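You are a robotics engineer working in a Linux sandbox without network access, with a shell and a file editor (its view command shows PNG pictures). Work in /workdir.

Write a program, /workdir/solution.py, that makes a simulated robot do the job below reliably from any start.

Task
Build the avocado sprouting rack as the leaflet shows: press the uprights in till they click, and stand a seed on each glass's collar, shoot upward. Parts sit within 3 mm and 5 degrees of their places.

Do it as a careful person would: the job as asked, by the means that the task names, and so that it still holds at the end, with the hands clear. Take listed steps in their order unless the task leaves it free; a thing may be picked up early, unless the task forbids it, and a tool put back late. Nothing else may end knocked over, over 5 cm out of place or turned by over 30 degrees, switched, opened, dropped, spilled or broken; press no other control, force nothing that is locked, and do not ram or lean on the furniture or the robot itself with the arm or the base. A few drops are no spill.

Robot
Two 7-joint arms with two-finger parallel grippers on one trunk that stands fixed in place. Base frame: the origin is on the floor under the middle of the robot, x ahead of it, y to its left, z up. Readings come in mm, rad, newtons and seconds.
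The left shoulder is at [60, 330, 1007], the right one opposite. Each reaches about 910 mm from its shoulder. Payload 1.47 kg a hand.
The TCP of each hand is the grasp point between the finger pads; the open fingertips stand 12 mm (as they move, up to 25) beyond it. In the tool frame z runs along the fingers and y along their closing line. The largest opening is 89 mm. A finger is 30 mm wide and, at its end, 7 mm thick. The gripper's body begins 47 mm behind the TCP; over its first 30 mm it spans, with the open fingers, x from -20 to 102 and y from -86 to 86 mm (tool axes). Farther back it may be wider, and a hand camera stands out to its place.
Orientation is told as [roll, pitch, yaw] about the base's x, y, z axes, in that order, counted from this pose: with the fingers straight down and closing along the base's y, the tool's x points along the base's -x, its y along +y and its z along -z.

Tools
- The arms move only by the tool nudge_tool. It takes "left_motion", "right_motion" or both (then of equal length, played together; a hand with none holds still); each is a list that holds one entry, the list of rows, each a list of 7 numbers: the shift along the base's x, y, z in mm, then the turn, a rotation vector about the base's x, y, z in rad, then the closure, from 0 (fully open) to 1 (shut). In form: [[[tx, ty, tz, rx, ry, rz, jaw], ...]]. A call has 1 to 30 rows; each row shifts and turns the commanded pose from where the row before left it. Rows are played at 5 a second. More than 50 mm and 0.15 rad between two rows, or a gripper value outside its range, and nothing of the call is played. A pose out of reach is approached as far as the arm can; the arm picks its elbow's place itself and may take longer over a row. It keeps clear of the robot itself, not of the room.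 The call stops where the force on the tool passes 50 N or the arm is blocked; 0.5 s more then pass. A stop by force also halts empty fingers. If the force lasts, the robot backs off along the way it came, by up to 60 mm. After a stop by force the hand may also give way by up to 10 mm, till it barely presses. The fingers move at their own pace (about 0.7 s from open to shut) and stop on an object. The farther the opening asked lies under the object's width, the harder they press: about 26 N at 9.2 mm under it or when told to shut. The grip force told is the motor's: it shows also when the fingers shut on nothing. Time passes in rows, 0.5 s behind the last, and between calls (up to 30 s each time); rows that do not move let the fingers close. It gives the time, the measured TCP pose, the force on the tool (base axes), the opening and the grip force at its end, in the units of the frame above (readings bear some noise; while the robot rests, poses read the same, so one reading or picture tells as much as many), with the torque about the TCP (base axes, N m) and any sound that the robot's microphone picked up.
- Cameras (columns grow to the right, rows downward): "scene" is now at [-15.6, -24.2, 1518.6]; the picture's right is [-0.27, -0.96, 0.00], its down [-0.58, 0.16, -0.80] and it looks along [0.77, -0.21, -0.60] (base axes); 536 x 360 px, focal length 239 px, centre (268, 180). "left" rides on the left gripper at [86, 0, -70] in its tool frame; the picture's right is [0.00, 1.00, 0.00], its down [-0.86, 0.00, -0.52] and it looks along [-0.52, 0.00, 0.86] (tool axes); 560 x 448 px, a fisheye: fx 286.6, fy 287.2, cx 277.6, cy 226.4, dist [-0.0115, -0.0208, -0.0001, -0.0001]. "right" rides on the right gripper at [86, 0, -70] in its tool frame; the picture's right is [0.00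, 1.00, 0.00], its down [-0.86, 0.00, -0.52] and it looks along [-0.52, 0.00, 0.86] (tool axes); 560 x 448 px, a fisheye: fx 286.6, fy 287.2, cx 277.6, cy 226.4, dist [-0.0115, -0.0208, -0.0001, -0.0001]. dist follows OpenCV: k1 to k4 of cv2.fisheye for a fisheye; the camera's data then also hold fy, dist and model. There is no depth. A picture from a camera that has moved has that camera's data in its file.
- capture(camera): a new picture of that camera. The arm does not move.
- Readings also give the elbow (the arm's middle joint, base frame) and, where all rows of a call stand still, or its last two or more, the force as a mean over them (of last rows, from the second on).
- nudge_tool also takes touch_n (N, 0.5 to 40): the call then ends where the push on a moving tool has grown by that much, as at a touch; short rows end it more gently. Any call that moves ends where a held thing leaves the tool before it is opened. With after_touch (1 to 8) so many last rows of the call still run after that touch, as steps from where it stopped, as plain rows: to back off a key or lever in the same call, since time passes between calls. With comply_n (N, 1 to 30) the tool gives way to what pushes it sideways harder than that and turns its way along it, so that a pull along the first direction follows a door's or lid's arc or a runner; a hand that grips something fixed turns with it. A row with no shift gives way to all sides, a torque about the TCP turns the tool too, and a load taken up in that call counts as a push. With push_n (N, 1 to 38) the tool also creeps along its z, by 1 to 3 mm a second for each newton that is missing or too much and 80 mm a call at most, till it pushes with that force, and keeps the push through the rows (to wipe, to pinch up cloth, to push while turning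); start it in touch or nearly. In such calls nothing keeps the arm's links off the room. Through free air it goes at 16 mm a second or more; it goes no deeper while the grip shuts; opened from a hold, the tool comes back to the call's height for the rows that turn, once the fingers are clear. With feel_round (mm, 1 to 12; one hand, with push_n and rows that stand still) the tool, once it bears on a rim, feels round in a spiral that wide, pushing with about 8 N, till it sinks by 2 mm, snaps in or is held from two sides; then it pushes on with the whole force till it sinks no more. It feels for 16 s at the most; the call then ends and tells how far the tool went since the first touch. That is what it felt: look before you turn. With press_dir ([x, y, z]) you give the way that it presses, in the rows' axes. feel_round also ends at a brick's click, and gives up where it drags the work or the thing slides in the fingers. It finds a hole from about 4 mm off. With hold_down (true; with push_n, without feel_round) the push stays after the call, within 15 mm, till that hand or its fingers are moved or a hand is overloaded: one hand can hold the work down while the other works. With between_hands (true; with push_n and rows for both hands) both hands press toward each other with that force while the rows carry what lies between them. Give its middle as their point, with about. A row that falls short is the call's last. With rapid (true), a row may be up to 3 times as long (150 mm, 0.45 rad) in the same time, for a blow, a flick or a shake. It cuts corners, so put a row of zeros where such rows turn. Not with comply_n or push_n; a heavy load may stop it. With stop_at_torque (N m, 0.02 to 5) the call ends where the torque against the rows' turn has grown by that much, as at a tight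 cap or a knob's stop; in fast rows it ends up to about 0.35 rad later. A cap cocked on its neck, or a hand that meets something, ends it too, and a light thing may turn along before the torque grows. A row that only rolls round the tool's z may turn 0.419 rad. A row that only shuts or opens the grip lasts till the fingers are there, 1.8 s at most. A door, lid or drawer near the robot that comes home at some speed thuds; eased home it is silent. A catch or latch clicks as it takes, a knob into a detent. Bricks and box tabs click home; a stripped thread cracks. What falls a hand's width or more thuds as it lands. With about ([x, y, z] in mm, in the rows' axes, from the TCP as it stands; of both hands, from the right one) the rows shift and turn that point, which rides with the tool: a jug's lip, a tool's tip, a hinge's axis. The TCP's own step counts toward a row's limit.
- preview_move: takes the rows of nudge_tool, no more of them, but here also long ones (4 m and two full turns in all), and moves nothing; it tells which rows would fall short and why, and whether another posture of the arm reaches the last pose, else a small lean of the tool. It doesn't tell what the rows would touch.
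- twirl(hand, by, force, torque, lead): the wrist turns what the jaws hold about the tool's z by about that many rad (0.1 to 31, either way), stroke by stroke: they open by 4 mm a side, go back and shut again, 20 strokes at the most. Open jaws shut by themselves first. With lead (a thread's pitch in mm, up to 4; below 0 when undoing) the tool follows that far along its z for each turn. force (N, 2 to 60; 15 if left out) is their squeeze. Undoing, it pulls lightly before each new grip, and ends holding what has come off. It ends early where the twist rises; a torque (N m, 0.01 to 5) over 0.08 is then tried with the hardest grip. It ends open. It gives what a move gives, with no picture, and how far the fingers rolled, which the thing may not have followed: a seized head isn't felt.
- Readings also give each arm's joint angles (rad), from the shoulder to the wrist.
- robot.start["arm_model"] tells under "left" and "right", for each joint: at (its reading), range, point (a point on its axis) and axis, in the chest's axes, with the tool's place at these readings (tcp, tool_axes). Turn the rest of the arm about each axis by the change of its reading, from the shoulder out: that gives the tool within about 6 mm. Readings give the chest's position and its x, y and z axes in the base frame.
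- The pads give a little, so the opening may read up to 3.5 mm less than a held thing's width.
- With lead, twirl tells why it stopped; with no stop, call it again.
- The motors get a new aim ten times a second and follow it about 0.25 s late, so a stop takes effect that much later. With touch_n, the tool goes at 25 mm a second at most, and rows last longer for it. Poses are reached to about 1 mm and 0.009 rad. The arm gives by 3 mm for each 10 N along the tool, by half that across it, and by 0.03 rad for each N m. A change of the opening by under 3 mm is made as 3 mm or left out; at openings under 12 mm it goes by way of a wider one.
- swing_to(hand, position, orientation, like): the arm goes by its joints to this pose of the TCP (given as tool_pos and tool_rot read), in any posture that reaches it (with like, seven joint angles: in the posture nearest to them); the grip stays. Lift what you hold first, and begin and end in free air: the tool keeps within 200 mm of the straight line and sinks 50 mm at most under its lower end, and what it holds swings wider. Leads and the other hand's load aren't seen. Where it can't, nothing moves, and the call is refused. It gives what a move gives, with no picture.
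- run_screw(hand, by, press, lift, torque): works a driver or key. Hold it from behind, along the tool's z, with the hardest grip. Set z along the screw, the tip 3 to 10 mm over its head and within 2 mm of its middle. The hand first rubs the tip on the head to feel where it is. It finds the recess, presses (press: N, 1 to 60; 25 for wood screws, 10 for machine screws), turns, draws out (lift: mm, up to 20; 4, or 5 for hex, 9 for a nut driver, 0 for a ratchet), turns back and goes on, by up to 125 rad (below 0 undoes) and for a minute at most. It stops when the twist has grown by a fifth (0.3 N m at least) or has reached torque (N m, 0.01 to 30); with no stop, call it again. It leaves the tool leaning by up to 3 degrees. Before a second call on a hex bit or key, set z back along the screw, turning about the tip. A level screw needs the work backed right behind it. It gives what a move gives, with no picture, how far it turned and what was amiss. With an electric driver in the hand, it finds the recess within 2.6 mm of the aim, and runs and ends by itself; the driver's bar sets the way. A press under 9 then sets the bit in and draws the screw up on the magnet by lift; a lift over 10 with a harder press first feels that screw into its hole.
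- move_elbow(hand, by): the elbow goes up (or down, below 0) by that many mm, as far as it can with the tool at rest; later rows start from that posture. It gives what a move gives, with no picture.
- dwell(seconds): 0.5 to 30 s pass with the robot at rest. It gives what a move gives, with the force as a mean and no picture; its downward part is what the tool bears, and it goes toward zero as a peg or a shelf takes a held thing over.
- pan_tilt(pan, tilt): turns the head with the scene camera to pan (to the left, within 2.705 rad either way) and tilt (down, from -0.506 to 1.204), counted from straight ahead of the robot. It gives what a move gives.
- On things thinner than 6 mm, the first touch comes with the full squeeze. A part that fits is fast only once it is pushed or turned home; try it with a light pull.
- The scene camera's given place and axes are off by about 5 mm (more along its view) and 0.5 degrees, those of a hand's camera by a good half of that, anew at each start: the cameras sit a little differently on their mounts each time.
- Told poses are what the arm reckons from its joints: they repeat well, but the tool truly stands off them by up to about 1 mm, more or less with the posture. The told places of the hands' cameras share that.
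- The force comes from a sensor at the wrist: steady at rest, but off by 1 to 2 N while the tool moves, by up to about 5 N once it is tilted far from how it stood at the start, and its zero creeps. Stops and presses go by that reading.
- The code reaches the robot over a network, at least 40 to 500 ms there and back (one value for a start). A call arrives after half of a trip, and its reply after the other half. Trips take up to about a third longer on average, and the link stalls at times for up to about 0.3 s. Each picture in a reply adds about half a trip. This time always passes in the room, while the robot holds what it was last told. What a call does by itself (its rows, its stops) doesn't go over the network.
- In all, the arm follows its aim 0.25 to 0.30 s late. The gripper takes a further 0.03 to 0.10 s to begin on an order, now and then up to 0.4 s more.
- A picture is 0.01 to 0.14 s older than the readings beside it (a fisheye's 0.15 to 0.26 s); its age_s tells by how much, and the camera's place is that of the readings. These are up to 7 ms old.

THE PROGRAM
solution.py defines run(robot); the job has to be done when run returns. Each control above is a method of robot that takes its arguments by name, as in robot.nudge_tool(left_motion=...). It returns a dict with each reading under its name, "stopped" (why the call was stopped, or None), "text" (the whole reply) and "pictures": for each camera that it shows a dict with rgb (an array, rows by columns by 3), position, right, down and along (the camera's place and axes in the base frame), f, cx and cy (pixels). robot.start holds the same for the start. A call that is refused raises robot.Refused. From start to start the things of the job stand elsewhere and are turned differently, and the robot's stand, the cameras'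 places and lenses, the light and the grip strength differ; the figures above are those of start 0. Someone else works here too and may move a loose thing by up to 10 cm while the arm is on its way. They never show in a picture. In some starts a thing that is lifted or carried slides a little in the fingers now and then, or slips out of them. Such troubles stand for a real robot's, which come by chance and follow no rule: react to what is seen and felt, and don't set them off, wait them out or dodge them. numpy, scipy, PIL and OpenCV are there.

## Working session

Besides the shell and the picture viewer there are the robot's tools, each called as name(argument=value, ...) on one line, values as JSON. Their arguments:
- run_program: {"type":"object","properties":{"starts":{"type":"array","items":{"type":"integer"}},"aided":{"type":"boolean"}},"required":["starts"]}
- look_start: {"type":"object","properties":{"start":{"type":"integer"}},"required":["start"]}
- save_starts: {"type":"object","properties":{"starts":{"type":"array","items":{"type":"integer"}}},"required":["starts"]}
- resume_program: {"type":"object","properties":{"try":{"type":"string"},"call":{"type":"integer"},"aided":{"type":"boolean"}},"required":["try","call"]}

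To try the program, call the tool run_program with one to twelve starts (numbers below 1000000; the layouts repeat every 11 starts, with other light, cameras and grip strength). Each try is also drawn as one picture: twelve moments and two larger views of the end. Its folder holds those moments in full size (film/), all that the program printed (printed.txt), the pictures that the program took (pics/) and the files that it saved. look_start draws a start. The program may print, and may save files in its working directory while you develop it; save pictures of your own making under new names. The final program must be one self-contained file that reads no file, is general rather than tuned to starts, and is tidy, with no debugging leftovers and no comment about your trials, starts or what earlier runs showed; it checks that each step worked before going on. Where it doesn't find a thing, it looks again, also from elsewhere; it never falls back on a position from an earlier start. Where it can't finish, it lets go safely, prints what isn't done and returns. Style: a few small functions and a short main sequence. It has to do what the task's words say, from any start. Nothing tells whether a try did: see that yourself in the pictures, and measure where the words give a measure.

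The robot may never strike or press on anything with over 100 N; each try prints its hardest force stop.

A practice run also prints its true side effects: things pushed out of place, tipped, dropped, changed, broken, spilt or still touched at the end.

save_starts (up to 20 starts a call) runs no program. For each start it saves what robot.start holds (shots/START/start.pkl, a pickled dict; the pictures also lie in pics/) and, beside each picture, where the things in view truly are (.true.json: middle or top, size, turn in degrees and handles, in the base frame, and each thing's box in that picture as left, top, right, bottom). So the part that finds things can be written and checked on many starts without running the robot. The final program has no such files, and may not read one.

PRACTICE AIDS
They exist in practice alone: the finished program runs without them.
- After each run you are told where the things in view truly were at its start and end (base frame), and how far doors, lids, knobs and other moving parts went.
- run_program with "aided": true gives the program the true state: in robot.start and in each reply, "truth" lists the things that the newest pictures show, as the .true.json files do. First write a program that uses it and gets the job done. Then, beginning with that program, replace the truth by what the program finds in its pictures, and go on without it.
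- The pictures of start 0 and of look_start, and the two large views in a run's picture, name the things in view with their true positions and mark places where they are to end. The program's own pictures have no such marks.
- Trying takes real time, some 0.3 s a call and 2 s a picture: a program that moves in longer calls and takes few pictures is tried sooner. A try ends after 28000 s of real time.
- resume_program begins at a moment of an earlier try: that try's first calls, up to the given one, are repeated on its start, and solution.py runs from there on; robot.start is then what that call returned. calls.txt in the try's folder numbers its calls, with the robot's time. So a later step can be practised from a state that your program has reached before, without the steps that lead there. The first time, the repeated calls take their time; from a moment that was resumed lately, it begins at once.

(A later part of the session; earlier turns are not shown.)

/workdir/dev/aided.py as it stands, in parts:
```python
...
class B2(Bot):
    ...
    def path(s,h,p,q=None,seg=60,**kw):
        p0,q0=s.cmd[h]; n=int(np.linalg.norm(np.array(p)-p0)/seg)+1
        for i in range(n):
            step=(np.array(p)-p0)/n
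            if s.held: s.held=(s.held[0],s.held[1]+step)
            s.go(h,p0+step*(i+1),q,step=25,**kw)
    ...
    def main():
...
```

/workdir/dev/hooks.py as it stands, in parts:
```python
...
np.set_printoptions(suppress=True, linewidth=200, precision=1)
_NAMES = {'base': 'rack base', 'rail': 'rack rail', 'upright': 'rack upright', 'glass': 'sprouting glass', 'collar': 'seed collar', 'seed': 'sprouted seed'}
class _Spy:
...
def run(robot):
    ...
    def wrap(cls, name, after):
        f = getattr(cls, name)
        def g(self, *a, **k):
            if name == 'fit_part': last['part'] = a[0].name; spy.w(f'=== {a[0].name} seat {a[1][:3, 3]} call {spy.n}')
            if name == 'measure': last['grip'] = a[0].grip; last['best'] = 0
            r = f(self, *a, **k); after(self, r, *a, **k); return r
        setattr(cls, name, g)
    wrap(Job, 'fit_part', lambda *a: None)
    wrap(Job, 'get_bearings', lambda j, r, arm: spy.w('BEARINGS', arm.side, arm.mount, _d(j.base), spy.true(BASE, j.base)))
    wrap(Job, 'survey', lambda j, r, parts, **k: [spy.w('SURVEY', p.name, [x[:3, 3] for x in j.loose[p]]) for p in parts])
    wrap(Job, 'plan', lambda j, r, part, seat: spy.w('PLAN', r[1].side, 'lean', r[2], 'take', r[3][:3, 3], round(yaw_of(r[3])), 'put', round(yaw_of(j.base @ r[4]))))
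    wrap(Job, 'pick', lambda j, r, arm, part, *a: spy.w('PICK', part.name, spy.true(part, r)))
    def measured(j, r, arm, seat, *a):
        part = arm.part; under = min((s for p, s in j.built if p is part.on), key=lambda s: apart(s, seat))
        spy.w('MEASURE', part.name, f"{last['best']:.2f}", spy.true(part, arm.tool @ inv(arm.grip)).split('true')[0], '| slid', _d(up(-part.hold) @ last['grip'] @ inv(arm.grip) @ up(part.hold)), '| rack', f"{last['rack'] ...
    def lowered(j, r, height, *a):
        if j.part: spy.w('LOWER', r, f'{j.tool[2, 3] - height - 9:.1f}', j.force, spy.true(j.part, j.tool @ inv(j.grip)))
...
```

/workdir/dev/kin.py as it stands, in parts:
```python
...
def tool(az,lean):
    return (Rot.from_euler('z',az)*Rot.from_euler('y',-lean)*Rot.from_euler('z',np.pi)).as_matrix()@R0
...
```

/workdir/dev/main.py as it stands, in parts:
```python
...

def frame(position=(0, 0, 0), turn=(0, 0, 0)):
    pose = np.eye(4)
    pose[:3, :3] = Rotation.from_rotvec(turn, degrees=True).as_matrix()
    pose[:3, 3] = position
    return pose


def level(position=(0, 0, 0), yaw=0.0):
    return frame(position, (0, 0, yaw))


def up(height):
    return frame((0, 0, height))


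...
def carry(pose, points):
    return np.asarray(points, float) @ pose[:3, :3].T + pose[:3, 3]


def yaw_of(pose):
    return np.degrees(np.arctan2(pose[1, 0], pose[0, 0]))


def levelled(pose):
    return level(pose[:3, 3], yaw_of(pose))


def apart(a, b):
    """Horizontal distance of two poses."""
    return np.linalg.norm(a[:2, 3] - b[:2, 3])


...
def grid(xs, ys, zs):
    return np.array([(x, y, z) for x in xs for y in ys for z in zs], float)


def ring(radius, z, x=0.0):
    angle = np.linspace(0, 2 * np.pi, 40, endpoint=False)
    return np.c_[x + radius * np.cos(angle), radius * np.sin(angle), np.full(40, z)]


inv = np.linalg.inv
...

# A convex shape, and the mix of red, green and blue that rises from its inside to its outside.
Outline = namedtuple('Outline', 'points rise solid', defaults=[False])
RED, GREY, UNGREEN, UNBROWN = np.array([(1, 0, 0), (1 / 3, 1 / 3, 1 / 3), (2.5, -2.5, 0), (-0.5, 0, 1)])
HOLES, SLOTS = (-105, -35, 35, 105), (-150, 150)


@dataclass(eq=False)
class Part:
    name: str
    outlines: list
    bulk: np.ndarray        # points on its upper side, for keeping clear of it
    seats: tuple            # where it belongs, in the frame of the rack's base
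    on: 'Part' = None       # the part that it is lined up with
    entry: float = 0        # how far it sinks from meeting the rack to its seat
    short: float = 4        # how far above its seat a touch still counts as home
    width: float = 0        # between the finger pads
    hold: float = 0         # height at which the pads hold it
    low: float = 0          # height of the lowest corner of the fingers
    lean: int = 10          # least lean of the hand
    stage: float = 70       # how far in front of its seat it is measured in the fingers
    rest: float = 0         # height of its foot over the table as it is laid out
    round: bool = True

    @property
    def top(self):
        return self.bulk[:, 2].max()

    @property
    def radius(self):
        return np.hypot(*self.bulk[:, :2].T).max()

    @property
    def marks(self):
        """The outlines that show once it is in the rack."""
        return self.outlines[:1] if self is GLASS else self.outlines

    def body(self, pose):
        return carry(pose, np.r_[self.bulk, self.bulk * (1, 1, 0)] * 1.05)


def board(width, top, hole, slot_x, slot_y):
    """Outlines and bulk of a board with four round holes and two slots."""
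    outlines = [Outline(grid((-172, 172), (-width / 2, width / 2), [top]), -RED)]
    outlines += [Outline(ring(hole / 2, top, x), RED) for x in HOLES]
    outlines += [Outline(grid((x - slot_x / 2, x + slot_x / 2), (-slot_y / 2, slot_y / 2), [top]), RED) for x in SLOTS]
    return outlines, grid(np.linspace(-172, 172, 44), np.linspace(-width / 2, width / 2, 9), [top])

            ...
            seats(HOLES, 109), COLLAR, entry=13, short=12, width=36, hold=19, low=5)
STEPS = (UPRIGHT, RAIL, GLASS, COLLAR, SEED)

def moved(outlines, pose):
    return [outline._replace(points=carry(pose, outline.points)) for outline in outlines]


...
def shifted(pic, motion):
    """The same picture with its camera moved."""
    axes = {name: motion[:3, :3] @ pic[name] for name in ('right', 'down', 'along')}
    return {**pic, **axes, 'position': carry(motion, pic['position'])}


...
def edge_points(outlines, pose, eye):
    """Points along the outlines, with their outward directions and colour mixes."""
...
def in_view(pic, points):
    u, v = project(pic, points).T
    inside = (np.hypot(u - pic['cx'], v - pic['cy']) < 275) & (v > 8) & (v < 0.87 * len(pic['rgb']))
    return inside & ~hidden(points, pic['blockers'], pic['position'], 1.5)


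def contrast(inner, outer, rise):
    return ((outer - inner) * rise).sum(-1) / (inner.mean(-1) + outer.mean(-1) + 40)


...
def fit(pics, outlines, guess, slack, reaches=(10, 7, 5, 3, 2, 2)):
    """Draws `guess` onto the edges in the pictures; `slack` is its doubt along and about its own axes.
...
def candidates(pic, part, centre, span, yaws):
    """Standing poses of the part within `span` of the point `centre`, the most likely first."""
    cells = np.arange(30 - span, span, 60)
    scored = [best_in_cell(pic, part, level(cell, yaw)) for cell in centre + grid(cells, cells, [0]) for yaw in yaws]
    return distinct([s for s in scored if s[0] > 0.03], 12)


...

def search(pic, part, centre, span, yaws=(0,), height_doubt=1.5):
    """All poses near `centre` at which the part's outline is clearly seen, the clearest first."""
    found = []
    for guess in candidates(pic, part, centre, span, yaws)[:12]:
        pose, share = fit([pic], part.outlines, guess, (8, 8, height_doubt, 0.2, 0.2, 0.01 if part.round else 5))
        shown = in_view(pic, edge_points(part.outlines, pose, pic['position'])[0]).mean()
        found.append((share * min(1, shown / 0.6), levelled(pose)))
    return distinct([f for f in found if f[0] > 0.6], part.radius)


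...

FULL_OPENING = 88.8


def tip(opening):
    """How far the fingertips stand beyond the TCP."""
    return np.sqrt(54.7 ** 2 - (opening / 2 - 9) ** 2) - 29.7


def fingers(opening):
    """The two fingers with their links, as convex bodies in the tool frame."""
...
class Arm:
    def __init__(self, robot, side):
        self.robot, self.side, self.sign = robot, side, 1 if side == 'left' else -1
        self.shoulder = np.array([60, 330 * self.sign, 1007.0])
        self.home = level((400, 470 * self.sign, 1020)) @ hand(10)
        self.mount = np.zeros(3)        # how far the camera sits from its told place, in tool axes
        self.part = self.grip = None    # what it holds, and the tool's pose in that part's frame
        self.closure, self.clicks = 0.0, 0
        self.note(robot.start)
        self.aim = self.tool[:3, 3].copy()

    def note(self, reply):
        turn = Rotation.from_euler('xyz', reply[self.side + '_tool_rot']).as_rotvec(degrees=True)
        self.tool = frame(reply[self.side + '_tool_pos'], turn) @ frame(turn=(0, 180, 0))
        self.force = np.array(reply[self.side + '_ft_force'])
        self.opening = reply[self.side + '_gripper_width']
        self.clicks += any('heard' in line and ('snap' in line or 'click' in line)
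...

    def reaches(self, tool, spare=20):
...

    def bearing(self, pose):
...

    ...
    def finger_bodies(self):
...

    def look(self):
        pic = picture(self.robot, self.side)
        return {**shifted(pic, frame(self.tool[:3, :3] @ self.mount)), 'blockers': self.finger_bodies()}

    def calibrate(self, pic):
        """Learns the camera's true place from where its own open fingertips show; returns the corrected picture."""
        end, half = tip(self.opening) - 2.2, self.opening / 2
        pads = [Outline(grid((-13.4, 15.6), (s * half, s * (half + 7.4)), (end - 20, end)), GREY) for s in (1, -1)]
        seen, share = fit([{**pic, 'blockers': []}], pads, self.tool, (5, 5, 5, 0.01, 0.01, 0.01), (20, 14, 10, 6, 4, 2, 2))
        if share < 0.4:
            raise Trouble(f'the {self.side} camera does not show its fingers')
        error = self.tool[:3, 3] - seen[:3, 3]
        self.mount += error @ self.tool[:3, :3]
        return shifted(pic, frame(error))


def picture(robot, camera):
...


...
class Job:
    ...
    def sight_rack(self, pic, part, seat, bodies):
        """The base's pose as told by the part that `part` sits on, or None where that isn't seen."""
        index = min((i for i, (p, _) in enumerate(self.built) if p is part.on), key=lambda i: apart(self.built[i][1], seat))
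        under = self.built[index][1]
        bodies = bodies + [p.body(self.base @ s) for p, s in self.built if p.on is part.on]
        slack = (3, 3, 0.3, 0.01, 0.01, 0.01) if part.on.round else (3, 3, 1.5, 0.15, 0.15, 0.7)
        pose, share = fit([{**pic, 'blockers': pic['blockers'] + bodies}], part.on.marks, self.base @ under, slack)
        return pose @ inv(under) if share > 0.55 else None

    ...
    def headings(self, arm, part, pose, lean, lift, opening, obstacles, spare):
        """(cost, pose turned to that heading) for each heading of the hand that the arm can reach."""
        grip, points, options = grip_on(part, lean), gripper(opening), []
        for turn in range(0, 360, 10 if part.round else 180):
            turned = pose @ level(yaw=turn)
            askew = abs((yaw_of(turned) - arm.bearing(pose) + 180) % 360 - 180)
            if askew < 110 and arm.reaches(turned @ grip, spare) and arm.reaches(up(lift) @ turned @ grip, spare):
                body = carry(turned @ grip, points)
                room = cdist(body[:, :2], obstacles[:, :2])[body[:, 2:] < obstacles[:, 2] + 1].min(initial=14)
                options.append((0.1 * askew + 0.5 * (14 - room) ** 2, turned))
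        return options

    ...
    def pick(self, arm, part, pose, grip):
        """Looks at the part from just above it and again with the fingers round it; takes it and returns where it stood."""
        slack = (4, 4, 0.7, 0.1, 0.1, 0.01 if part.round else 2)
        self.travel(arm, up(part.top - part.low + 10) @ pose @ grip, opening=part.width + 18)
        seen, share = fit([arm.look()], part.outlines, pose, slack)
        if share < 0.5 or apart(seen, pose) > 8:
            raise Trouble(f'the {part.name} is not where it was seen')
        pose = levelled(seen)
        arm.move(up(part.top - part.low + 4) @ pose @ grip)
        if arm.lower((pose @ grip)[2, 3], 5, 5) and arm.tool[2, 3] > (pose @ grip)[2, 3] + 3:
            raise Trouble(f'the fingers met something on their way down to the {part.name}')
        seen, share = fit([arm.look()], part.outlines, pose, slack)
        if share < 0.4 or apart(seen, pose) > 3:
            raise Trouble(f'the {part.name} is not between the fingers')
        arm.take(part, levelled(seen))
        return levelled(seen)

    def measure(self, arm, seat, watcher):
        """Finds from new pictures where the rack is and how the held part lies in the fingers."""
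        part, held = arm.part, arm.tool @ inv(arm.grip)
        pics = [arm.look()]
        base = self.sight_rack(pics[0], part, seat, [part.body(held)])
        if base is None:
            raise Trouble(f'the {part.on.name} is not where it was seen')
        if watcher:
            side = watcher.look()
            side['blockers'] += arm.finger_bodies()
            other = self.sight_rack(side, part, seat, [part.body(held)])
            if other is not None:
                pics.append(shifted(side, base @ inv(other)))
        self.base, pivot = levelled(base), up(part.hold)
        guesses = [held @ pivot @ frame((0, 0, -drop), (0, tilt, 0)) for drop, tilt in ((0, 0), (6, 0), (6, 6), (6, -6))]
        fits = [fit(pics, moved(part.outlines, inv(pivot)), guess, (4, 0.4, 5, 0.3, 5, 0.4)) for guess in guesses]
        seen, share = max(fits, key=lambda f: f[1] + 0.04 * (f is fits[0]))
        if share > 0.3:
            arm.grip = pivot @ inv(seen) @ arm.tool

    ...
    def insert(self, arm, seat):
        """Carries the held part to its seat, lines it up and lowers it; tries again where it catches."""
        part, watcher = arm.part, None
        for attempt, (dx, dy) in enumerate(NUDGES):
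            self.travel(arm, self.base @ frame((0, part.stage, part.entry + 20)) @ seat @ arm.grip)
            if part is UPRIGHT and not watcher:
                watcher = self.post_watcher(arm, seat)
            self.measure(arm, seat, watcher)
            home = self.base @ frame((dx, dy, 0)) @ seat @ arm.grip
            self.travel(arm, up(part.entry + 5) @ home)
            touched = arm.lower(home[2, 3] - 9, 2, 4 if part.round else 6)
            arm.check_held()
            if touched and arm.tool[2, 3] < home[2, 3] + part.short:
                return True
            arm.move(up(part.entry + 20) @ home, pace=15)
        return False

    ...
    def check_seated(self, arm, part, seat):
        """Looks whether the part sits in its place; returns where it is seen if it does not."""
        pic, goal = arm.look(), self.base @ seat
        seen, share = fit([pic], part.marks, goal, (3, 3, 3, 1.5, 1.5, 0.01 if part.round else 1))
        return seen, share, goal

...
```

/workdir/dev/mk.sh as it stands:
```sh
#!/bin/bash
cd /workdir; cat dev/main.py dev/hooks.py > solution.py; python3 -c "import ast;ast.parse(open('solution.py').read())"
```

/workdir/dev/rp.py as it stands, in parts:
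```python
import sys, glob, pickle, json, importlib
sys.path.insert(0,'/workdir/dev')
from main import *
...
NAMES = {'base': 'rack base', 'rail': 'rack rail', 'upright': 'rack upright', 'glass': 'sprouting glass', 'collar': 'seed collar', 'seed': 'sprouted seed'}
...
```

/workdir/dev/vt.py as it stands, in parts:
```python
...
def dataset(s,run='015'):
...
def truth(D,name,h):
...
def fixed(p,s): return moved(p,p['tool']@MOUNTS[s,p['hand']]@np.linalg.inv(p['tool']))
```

View /workdir/pics/a.png

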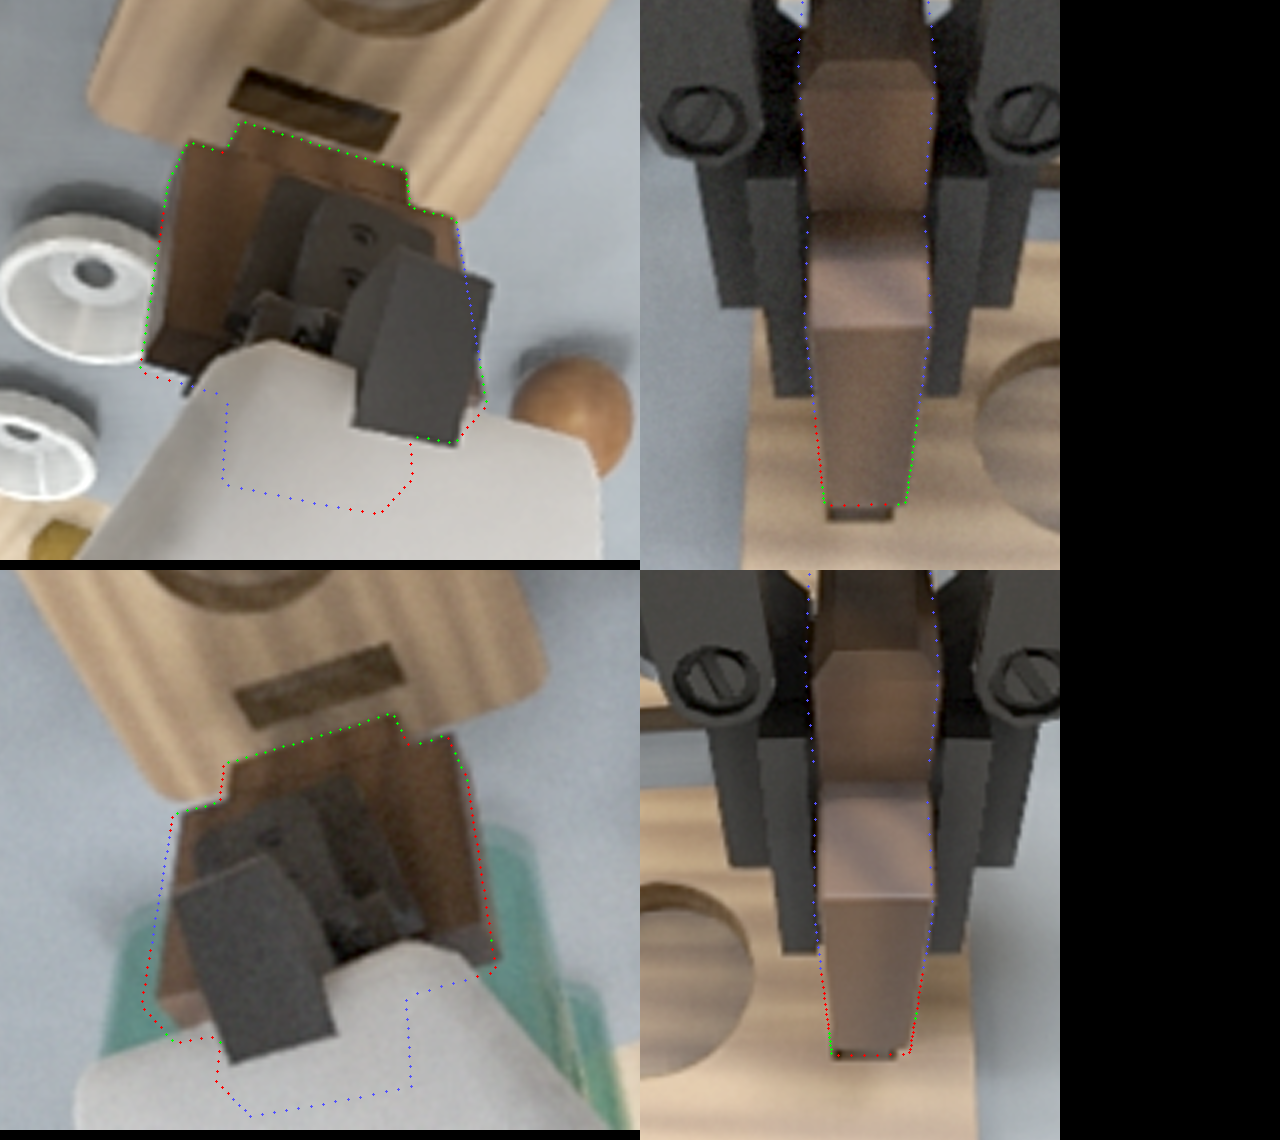

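```bash
cd /workdir && python3 - <<'E'
s=open('dev/main.py').read()
def rep(a,b,n=1):
    global s
    assert s.count(a)>=1,a
    s=s.replace(a,b)
rep('''# A convex shape, and the mix of red, green and blue that rises from its inside to its outside.
Outline = namedtuple('Outline', 'points rise solid', defaults=[False])
RED, GREY, UNGREEN, UNBROWN = np.array([(1, 0, 0), (1 / 3, 1 / 3, 1 / 3), (2.5, -2.5, 0), (-0.5, 0, 1)])
''','''# A convex shape, and the mix of red, green and blue that rises from its inside to its outside (ANY: any change).
Outline = namedtuple('Outline', 'points rise solid', defaults=[False])
ANY, RED, CYAN, GREY = np.array([(0, 0, 0), (1, 0, 0), (0, 1, 1), (1 / 3, 1 / 3, 1 / 3)])
UNGREEN, UNBROWN, UNLEAFY = np.array([(2.5, -2.5, 0), (-0.85, 0, 1), (0.5, -1.5, 1)])
''')
a=s.index('@dataclass(eq=False)'); b=s.index('STEPS = (')
s=s[:a]+'''@dataclass(eq=False)
class Part:
    name: str
    outlines: list          # what shows of it on the table
    bulk: np.ndarray        # points on its upper side, for keeping clear of it
    seats: tuple            # where it belongs, in the frame of the rack's base
    on: 'Part' = None       # the part that it is lined up with
    in_hand: list = None    # what shows of it in the fingers, if that differs
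    in_rack: list = None    # what shows of it in its seat, if that differs
    entry: float = 0        # how far it sinks from meeting the rack to its seat
    short: float = 4        # how far above its seat a touch still counts as home
    width: float = 0        # between the finger pads
    hold: float = 0         # height at which the pads hold it
    low: float = 0          # height of the lowest corner of the fingers
    lean: int = 10          # least lean of the hand
    stage: float = 70       # how far in front of its seat it is measured in the fingers
    rest: float = 0         # height of its foot over the table as it is laid out
    round: bool = True

    def __post_init__(self):
        self.in_hand, self.in_rack = self.in_hand or self.outlines, self.in_rack or self.outlines
        self.top, self.radius = self.bulk[:, 2].max(), np.hypot(*self.bulk[:, :2].T).max()

    def body(self, pose):
        return carry(pose, np.r_[self.bulk, self.bulk * (1, 1, 0)] * 1.05)


def board(width, top, hole, slot_x, slot_y):
    """Outlines and bulk of a board with four round holes and two slots."""
    outlines = [Outline(grid((-172, 172), (-width / 2, width / 2), [top]), -RED)]
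    outlines += [Outline(ring(hole / 2, top, x), RED) for x in HOLES]
    outlines += [Outline(grid((x - slot_x / 2, x + slot_x / 2), (-slot_y / 2, slot_y / 2), [top]), RED) for x in SLOTS]
    return outlines, grid(np.linspace(-172, 172, 44), np.linspace(-width / 2, width / 2, 9), [top])


def turned(*profile):
    """Points of a round body with the given (radius, height) profile."""
    return np.vstack([ring(radius, z) for radius, z in profile])


def seats(places, height, yaw=0):
    return tuple(level((x, 0, height), yaw) for x in places)


GLASS_RIM = Outline(ring(21, 104), UNGREEN)
EGG = Outline(turned((8, 1), (14, 7), (16.8, 13), (17.7, 19), (16.8, 26), (14, 34), (9, 41)), UNBROWN)

BASE = Part('base', *board(96, 20, 44, 12.5, 36.5), seats([0], 0), round=False)
UPRIGHT = Part('upright',
               [Outline(grid((-x, x), (-6, 6), zs), GREY, True) for x, zs in ((18, (0, 12)), (28, (12, 62)), (13, (62, 81)))],
               np.r_[grid((-28, -20, 20, 28), (-6, 6), [62]), grid((-13, -4, 4, 13), (-6, 6), [81])],
               seats(SLOTS, 8, 90), BASE, entry=12, short=5, width=12, hold=52, low=24, stage=-12, rest=6, round=False)
RAIL = Part('rail', *board(58, 12, 45, 13.5, 28), seats([0], 70), BASE,
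            entry=19, width=58, hold=6, low=1, lean=0, stage=95, round=False)
GLASS = Part('glass', [GLASS_RIM, Outline(turned((21, 0), (21, 104)), UNGREEN)], ring(21, 104), seats(HOLES, 7), RAIL,
             in_hand=[GLASS_RIM, Outline(ring(16.3, 4), -CYAN)], in_rack=[GLASS_RIM],
             entry=75, short=6, width=42, hold=94, low=79, lean=38)
COLLAR = Part('collar', [Outline(ring(24.5, 19), -GREY), Outline(ring(6, 6), GREY)], ring(24.5, 19), seats(HOLES, 103), GLASS,
              in_hand=[Outline(ring(r, z), ANY) for r, z in ((24.5, 19), (21, 19), (12.3, 6), (6, 6))],
              entry=8, short=5, width=49, hold=16.5, low=2)
SEED = Part('seed', [EGG], turned((18, 25), (10, 42), (6, 62))[::2], seats(HOLES, 109), COLLAR,
            in_hand=[EGG, Outline(turned((1.5, 43), (2, 56), (0.5, 62)), UNLEAFY)],
            entry=13, short=13, width=36, hold=19, low=5)
'''+s[b:]
rep('''    return ((outer - inner) * rise).sum(-1) / (inner.mean(-1) + outer.mean(-1) + 40)
''','''    change = np.where(rise.any(-1), ((outer - inner) * rise).sum(-1), np.linalg.norm(outer - inner, axis=-1) * 0.7)
    return change / (inner.mean(-1) + outer.mean(-1) + 40)
''')
rep('''        self.mount = np.zeros(3)        # how far the camera sits from its told place, in tool axes
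''','')
rep('''        self.note(robot.start)
''','''        self.note(robot.start)
        self.camera = carry(inv(self.tool), robot.start['pictures'][side]['position'])
''')
rep('''        pic = picture(self.robot, self.side)
        return {**shifted(pic, frame(self.tool[:3, :3] @ self.mount)), 'blockers': self.finger_bodies()}
''','''        return {**picture(self.robot, self.side), 'position': carry(self.tool, self.camera), 'blockers': self.finger_bodies()}
''')
rep("tip(self.opening) - 2.2","tip(self.opening) - 1.9"); rep("(-13.4, 15.6)","(-14, 15)")
rep("self.mount += error","self.camera += error")
rep("side['blockers'] += arm.finger_bodies()","side['blockers'] += [*arm.finger_bodies(), carry(arm.tool, HOUSING)]")
rep('''FULL_OPENING = 88.8
''','''FULL_OPENING = 88.8
HOUSING = grid((-30, 40), (-62, 62), (-40, -120))
''')
rep("part.on.marks","part.on.in_rack"); rep("part.marks","part.in_rack")
rep("moved(part.outlines, inv(pivot))","moved(part.in_hand, inv(pivot))")
rep("slack = (3, 3, 0.3, 0.01, 0.01, 0.01) if part.on.round else (3, 3, 1.5, 0.15, 0.15, 0.7)","slack = (3, 3, 0.1, 0.01, 0.01, 0.01) if part.on.round else (3, 3, 0.5, 0.1, 0.1, 0.7)")
rep("self.base, pivot = levelled(base), up(part.hold)","self.base, pivot = level((*base[:2, 3], self.base[2, 3]), yaw_of(base)), up(part.hold)")
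rep("slack = (4, 4, 0.7, 0.1, 0.1, 0.01 if part.round else 2)","slack = (4, 4, 0.03, 0.05, 0.05, 0.01 if part.round else 2)")
rep("yaws=(0,), height_doubt=1.5","yaws=(0,), height_doubt=0.03")
rep("frame((0, part.stage, part.entry + 20))","frame((0, part.stage, part.entry + 30))")
# 'turned' is now a helper's name
rep('''            turned = pose @ level(yaw=turn)
            askew = abs((yaw_of(turned) - arm.bearing(pose) + 180) % 360 - 180)
            if askew < 110 and arm.reaches(turned @ grip, spare) and arm.reaches(up(lift) @ turned @ grip, spare):
                body = carry(turned @ grip, points)''','''            facing = pose @ level(yaw=turn)
            askew = abs((yaw_of(facing) - arm.bearing(pose) + 180) % 360 - 180)
            if askew < 110 and arm.reaches(facing @ grip, spare) and arm.reaches(up(lift) @ facing @ grip, spare):
                body = carry(facing @ grip, points)''')
rep("** 2, turned))","** 2, facing))")
open('dev/main.py','w').write(s)
h=open('dev/hooks.py').read()
h=h.replace("arm.mount","arm.camera")
open('dev/hooks.py','w').write(h)
E
dev/mk.sh; cat > /tmp/srch.py <<'E'
import sys; sys.path.insert(0,'/workdir/dev')
import vt,time
from rp import *
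H={'rail':12,'upright':81,'glass':104,'collar':19,'seed':62}
for s in range(11,21):
    D=vt.dataset(s); base=vt.truth(D,'rack base',20)[0]; base=level(base[:3,3],(yaw_of(base)+90)%180-90+90)
    out=[]
    for p in D:
        if p.get('tag')!='survey': continue
        q={**vt.fixed(p,s),'blockers':[carry(p['tool'],b) for b in fingers(p['width'])]}
        for part in STEPS:
            if (part in (COLLAR,SEED))!=(p['hand']=='right'): continue
            T=vt.truth(D,NAMES[part.name],H[part.name])
            yaws=[0] if part.round else yaw_of(base@part.seats[0])+np.arange(-24,25,3 if part is RAIL else 8)
            centre=np.r_[q['position'][:2],754+part.rest]; F=[]
            for g in candidates(q,part,centre,210,yaws)[:12]:
                pose,share=fit([q],part.outlines,g,(8,8,.03,.2,.2,.01 if part.round else 5))
                sh=in_view(q,edge_points(part.outlines,pose,q['position'])[0]).mean()
                F.append((share*min(1,sh/.6),pose,min(apart(pose,t) for t in T),int(np.argmin([apart(pose,t) for t in T]))))
            good=[max([f[0] for f in F if f[2]<4 and f[3]==k],default=0) for k in range(len(T))]
            bad=max([f[0] for f in F if f[2]>part.radius],default=0)
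            err=max([f[2] for f in F if f[2]<part.radius and f[0]>.6],default=0)
            out.append(f"{part.name} {min(good):.2f}/{bad:.2f}/{err:.1f}")
    print(s,*out)
E
python3 /tmp/srch.py
```

```text
11 upright 0.83/0.30/1.5 rail 0.00/0.30/0.0 glass 0.71/0.25/1.5 collar 1.00/0.47/1.0 seed 1.00/0.47/1.3
12 upright 0.78/0.23/1.1 rail 0.00/0.32/0.0 glass 0.77/0.26/0.6 collar 0.94/0.42/0.8 seed 1.00/0.48/0.9
13 upright 0.87/0.44/0.4 rail 0.00/0.38/0.0 glass 0.68/0.19/0.8 collar 0.88/0.43/1.1 seed 0.87/0.47/1.4
14 upright 0.76/0.70/0.8 rail 0.00/0.32/0.0 glass 0.82/0.32/0.6 collar 0.85/0.44/1.2 seed 1.00/0.43/1.1
15 upright 0.78/0.55/1.0 rail 0.00/0.37/0.0 glass 0.79/0.20/1.1 collar 0.90/0.51/1.0 seed 1.00/0.45/1.2
16 upright 0.84/0.57/0.3 rail 0.00/0.34/0.0 glass 0.89/0.30/1.1 collar 0.94/0.43/1.3 seed 0.99/0.48/2.0
17 upright 0.83/0.55/0.9 rail 0.00/0.35/0.0 glass 0.79/0.24/0.9 collar 0.95/0.47/0.8 seed 1.00/0.41/0.8
18 upright 0.79/0.43/1.2 rail 0.00/0.38/0.0 glass 0.88/0.27/0.8 collar 0.95/0.43/0.6 seed 1.00/0.43/0.6
19 upright 0.86/0.44/1.2 rail 0.00/0.36/0.0 glass 0.73/0.26/0.9 collar 0.94/0.39/0.9 seed 1.00/0.42/1.1
20 upright 0.74/0.80/0.5 rail 0.00/0.32/0.0 glass 0.84/0.35/1.1 collar 0.96/0.38/0.9 seed 1.00/0.53/1.0
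```

```bash
cd /workdir && sed -i 's/UNGREEN, UNBROWN, UNLEAFY = np.array(\[(2.5, -2.5, 0), (-0.85, 0, 1), (0.5, -1.5, 1)\])/UNGREEN, UNBROWN, UNLEAFY, UNWALNUT = np.array([(2.5, -2.5, 0), (-0.85, 0, 1), (0.5, -1.5, 1), (-0.2, 0.5, 0.4)])/; s/(-6, 6), zs), GREY, True)/(-6, 6), zs), UNWALNUT, True)/' dev/main.py && sed -i 's/            out.append(f"{part.name} {min(good)/            if part is UPRIGHT: out.append(str(max([f for f in F if f[2]>part.radius],key=lambda f:f[0])[1][:2,3]-T[0][:2,3]))\n&/; s/if (part in (COLLAR,SEED))!=(p\[.hand.\]==.right.): continue/if part is not UPRIGHT or p["hand"]=="right": continue/' /tmp/srch.py && python3 /tmp/srch.py
```

```text
11 [ 118.4 -143.3] upright 0.79/0.33/1.5
12 [  14.4 -176.3] upright 0.79/0.35/1.2
13 [-119.  -130.6] upright 0.81/0.28/0.4
14 [286.6 -78.6] upright 0.71/0.43/0.8
15 [ -7.4 106.5] upright 0.77/0.00/1.0
16 [ 125.4 -138.3] upright 0.79/0.37/0.3
17 [-125.5  -70.9] upright 0.82/0.39/0.9
18 [-113.5  -48.2] upright 0.77/0.33/1.2
19 [ 120.1 -144.9] upright 0.81/0.31/1.4
20 [ 122.9 -139.7] upright 0.69/0.39/0.5
```

```bash
cd /workdir && dev/mk.sh
```

```text
(no output)
```

run_program(starts=[2,3,4,5], aided=true)

```text
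start 2: the program ran to its end; ended at 639 s after 304 calls; force stops 0; side effects: none; picture: runs/019_start2/film.png
truly, at the start (base frame, mm): rack base middle [695.0, -7.0, 764.0], turned -90.0 degrees; sprouting glass middle [691.0, 233.0, 806.0], turned -90.0 degrees; sprouting glass middle [691.0, 313.0, 806.0], turned -90.0 degrees; sprouting glass middle [771.0, 233.0, 806.0], turned -90.0 degrees; sprouting glass middle [771.0, 313.0, 806.0], turned -90.0 degrees; rack rail middle [585.0, -6.0, 760.0], turned -90.0 degrees; seed collar middle [585.0, -241.0, 763.0], turned -90.0 degrees; sprouted seed middle [741.0, -242.0, 785.0], turned -90.0 degrees; seed collar middle [584.0, -326.0, 763.0], turned -90.0 degrees; sprouted seed middle [741.0, -312.0, 785.0], turned -40.0 degrees; seed collar middle [667.0, -242.0, 763.0], turned -90.0 degrees; sprouted seed middle [809.0, -242.0, 785.0], turned 10.0 degrees; seed collar middle [666.0, -327.0, 763.0], turned -90.0 degrees; sprouted seed middle [809.0, -312.0, 785.0], turned 60.0 degrees; rack upright middle [594.0, 306.0, 800.0], turned -90.0 degrees; rack upright middle [594.0, 242.0, 800.0], turned -90.0 degrees
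truly, at the end (base frame, mm): rack base middle [695.0, -7.0, 764.0], turned -90.0 degrees; sprouting glass middle [695.0, 29.0, 813.0], turned -110.0 degrees; sprouting glass middle [695.0, -40.0, 813.0], turned -120.0 degrees; sprouting glass middle [696.0, 99.0, 813.0], turned -130.0 degrees; sprouting glass middle [694.0, -112.0, 813.0], turned -127.0 degrees; rack rail middle [695.0, -7.0, 830.0], turned -90.0 degrees; seed collar middle [695.0, 29.0, 867.0], turned -50.0 degrees; sprouted seed middle [741.0, -242.0, 785.0], turned -90.0 degrees; seed collar middle [589.0, 8.0, 763.0], turned -142.0 degrees; sprouted seed middle [741.0, -312.0, 785.0], turned -40.0 degrees; seed collar middle [695.0, -41.0, 867.0], turned -80.0 degrees; sprouted seed middle [809.0, -242.0, 785.0], turned 10.0 degrees; seed collar middle [696.0, 99.0, 867.0], turned -61.0 degrees; sprouted seed middle [809.0, -312.0, 785.0], turned 60.0 degrees; rack upright middle [695.0, -157.0, 803.0], turned -90.0 degrees; rack upright middle [696.0, 143.0, 803.0], turned -90.0 degrees
[204] Looking again: the collar does not go into its place.
[243] Looking again: the collar is not where it was seen.
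[256] Looking again: the collar is not where it was seen.
[269] Looking again: the collar is not where it was seen.
[282] Looking again: the collar is not where it was seen.
[295] Looking again: the collar is not where it was seen.
[303] Not done: 1 x collar, 4 x seed (a collar could not be found or put in place).

start 3: the program ran to its end; ended at 528 s after 256 calls; force stops 0; side effects: none; picture: runs/019_start3/film.png
truly, at the start (base frame, mm): rack base middle [703.0, -35.0, 764.0], turned -88.0 degrees; sprouting glass middle [688.0, 204.0, 806.0], turned -88.0 degrees; sprouting glass middle [684.0, 284.0, 806.0], turned -88.0 degrees; sprouting glass middle [768.0, 208.0, 806.0], turned -88.0 degrees; sprouting glass middle [764.0, 288.0, 806.0], turned -88.0 degrees; rack rail middle [593.0, -40.0, 760.0], turned -88.0 degrees; seed collar middle [603.0, -275.0, 763.0], turned -88.0 degrees; sprouted seed middle [759.0, -268.0, 785.0], turned -88.0 degrees; seed collar middle [607.0, -360.0, 763.0], turned -88.0 degrees; sprouted seed middle [762.0, -338.0, 785.0], turned -38.0 degrees; seed collar middle [685.0, -271.0, 763.0], turned -88.0 degrees; sprouted seed middle [827.0, -265.0, 785.0], turned 12.0 degrees; seed collar middle [689.0, -356.0, 763.0], turned -88.0 degrees; sprouted seed middle [830.0, -335.0, 785.0], turned 62.0 degrees; rack upright middle [588.0, 272.0, 800.0], turned -88.0 degrees; rack upright middle [590.0, 208.0, 800.0], turned -88.0 degrees
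truly, at the end (base frame, mm): rack base middle [703.0, -35.0, 764.0], turned -87.0 degrees; sprouting glass middle [698.0, 70.0, 813.0], turned -125.0 degrees; sprouting glass middle [704.0, -69.0, 813.0], turned -125.0 degrees; sprouting glass middle [701.0, 0.0, 813.0], turned -105.0 degrees; sprouting glass middle [707.0, -139.0, 813.0], turned -124.0 degrees; rack rail middle [702.0, -34.0, 830.0], turned -87.0 degrees; seed collar middle [705.0, -69.0, 867.0], turned -45.0 degrees; sprouted seed middle [706.0, -69.0, 894.0], turned -52.0 degrees; seed collar middle [701.0, 1.0, 867.0], turned -31.0 degrees; sprouted seed middle [702.0, 0.0, 894.0], turned -7.0 degrees; seed collar middle [707.0, -140.0, 867.0], turned -74.0 degrees; sprouted seed middle [706.0, -139.0, 894.0], turned 38.0 degrees; seed collar middle [699.0, 69.0, 867.0], turned -52.0 degrees; sprouted seed middle [699.0, 70.0, 894.0], turned 102.0 degrees; rack upright middle [697.0, 115.0, 803.0], turned -88.0 degrees; rack upright middle [710.0, -185.0, 803.0], turned -88.0 degrees
[255] The rack is built.

start 4: the program ran to its end; ended at 460 s after 258 calls; force stops 0; side effects: none; picture: runs/019_start4/film.png
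truly, at the start (base frame, mm): rack base middle [698.0, -78.0, 764.0], turned -90.0 degrees; sprouting glass middle [692.0, 162.0, 806.0], turned -90.0 degrees; sprouting glass middle [691.0, 242.0, 806.0], turned -90.0 degrees; sprouting glass middle [772.0, 162.0, 806.0], turned -90.0 degrees; sprouting glass middle [771.0, 242.0, 806.0], turned -90.0 degrees; rack rail middle [588.0, -79.0, 760.0], turned -90.0 degrees; seed collar middle [590.0, -314.0, 763.0], turned -90.0 degrees; sprouted seed middle [746.0, -313.0, 785.0], turned -90.0 degrees; seed collar middle [590.0, -399.0, 763.0], turned -90.0 degrees; sprouted seed middle [746.0, -383.0, 785.0], turned -40.0 degrees; seed collar middle [672.0, -313.0, 763.0], turned -90.0 degrees; sprouted seed middle [814.0, -312.0, 785.0], turned 10.0 degrees; seed collar middle [672.0, -398.0, 763.0], turned -90.0 degrees; sprouted seed middle [814.0, -382.0, 785.0], turned 60.0 degrees; rack upright middle [594.0, 233.0, 800.0], turned -90.0 degrees; rack upright middle [595.0, 169.0, 800.0], turned -90.0 degrees
truly, at the end (base frame, mm): rack base middle [698.0, -78.0, 764.0], turned -90.0 degrees; sprouting glass middle [698.0, 27.0, 813.0], turned -130.0 degrees; sprouting glass middle [700.0, -183.0, 813.0], turned -120.0 degrees; sprouting glass middle [699.0, -42.0, 813.0], turned -110.0 degrees; sprouting glass middle [700.0, -112.0, 813.0], turned -120.0 degrees; rack rail middle [699.0, -77.0, 830.0], turned -90.0 degrees; seed collar middle [699.0, 27.0, 867.0], turned -59.0 degrees; sprouted seed middle [700.0, -114.0, 894.0], turned -57.0 degrees; seed collar middle [698.0, -42.0, 867.0], turned -30.0 degrees; sprouted seed middle [699.0, -42.0, 894.0], turned -42.0 degrees; seed collar middle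 [701.0, -183.0, 867.0], turned -80.0 degrees; sprouted seed middle [700.0, 27.0, 894.0], turned 49.0 degrees; seed collar middle [700.0, -113.0, 867.0], turned -40.0 degrees; sprouted seed middle [700.0, -182.0, 894.0], turned 91.0 degrees; rack upright middle [697.0, 72.0, 803.0], turned -90.0 degrees; rack upright middle [699.0, -228.0, 803.0], turned -89.0 degrees
[257] The rack is built.

start 5: the program ran to its end; ended at 690 s after 353 calls; force stops 0; side effects: none; picture: runs/019_start5/film.png
truly, at the start (base frame, mm): rack base middle [703.0, -30.0, 764.0], turned -87.0 degrees; sprouting glass middle [686.0, 209.0, 806.0], turned -87.0 degrees; sprouting glass middle [681.0, 289.0, 806.0], turned -87.0 degrees; sprouting glass middle [765.0, 214.0, 806.0], turned -87.0 degrees; sprouting glass middle [761.0, 293.0, 806.0], turned -87.0 degrees; rack rail middle [593.0, -36.0, 760.0], turned -87.0 degrees; seed collar middle [605.0, -270.0, 763.0], turned -87.0 degrees; sprouted seed middle [761.0, -262.0, 785.0], turned -87.0 degrees; seed collar middle [610.0, -355.0, 763.0], turned -87.0 degrees; sprouted seed middle [765.0, -332.0, 785.0], turned -37.0 degrees; seed collar middle [687.0, -266.0, 763.0], turned -87.0 degrees; sprouted seed middle [829.0, -259.0, 785.0], turned 13.0 degrees; seed collar middle [692.0, -351.0, 763.0], turned -87.0 degrees; sprouted seed middle [833.0, -329.0, 785.0], turned 63.0 degrees; rack upright middle [585.0, 276.0, 800.0], turned -87.0 degrees; rack upright middle [588.0, 212.0, 800.0], turned -87.0 degrees
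truly, at the end (base frame, mm): rack base middle [703.0, -30.0, 764.0], turned -87.0 degrees; sprouting glass middle [698.0, 75.0, 813.0], turned -126.0 degrees; sprouting glass middle [706.0, -65.0, 813.0], turned -124.0 degrees; sprouting glass middle [702.0, 5.0, 813.0], turned -104.0 degrees; sprouting glass middle [710.0, -135.0, 813.0], turned -119.0 degrees; rack rail middle [704.0, -30.0, 830.0], turned -87.0 degrees; seed collar middle [706.0, -65.0, 867.0], turned -44.0 degrees; sprouted seed middle [701.0, 5.0, 894.0], turned -25.0 degrees; seed collar middle [702.0, 5.0, 867.0], turned -34.0 degrees; sprouted seed middle [698.0, 75.0, 894.0], turned 9.0 degrees; seed collar middle [710.0, -135.0, 867.0], turned -84.0 degrees; sprouted seed middle [710.0, -136.0, 894.0], turned 33.0 degrees; seed collar middle [697.0, 75.0, 867.0], turned -53.0 degrees; sprouted seed middle [706.0, -65.0, 894.0], turned 103.0 degrees; rack upright middle [695.0, 120.0, 803.0], turned -87.0 degrees; rack upright middle [711.0, -180.0, 803.0], turned -87.0 degrees
[94] Looking again: the right arm was stopped in row 6 (right hand): the held thing left the tool; the commanded pose is now the measured one.
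[106] Looking again: the rail is not where it was seen.
[207] Looking again: the rail is not where it was seen.
[352] The rack is built.
```

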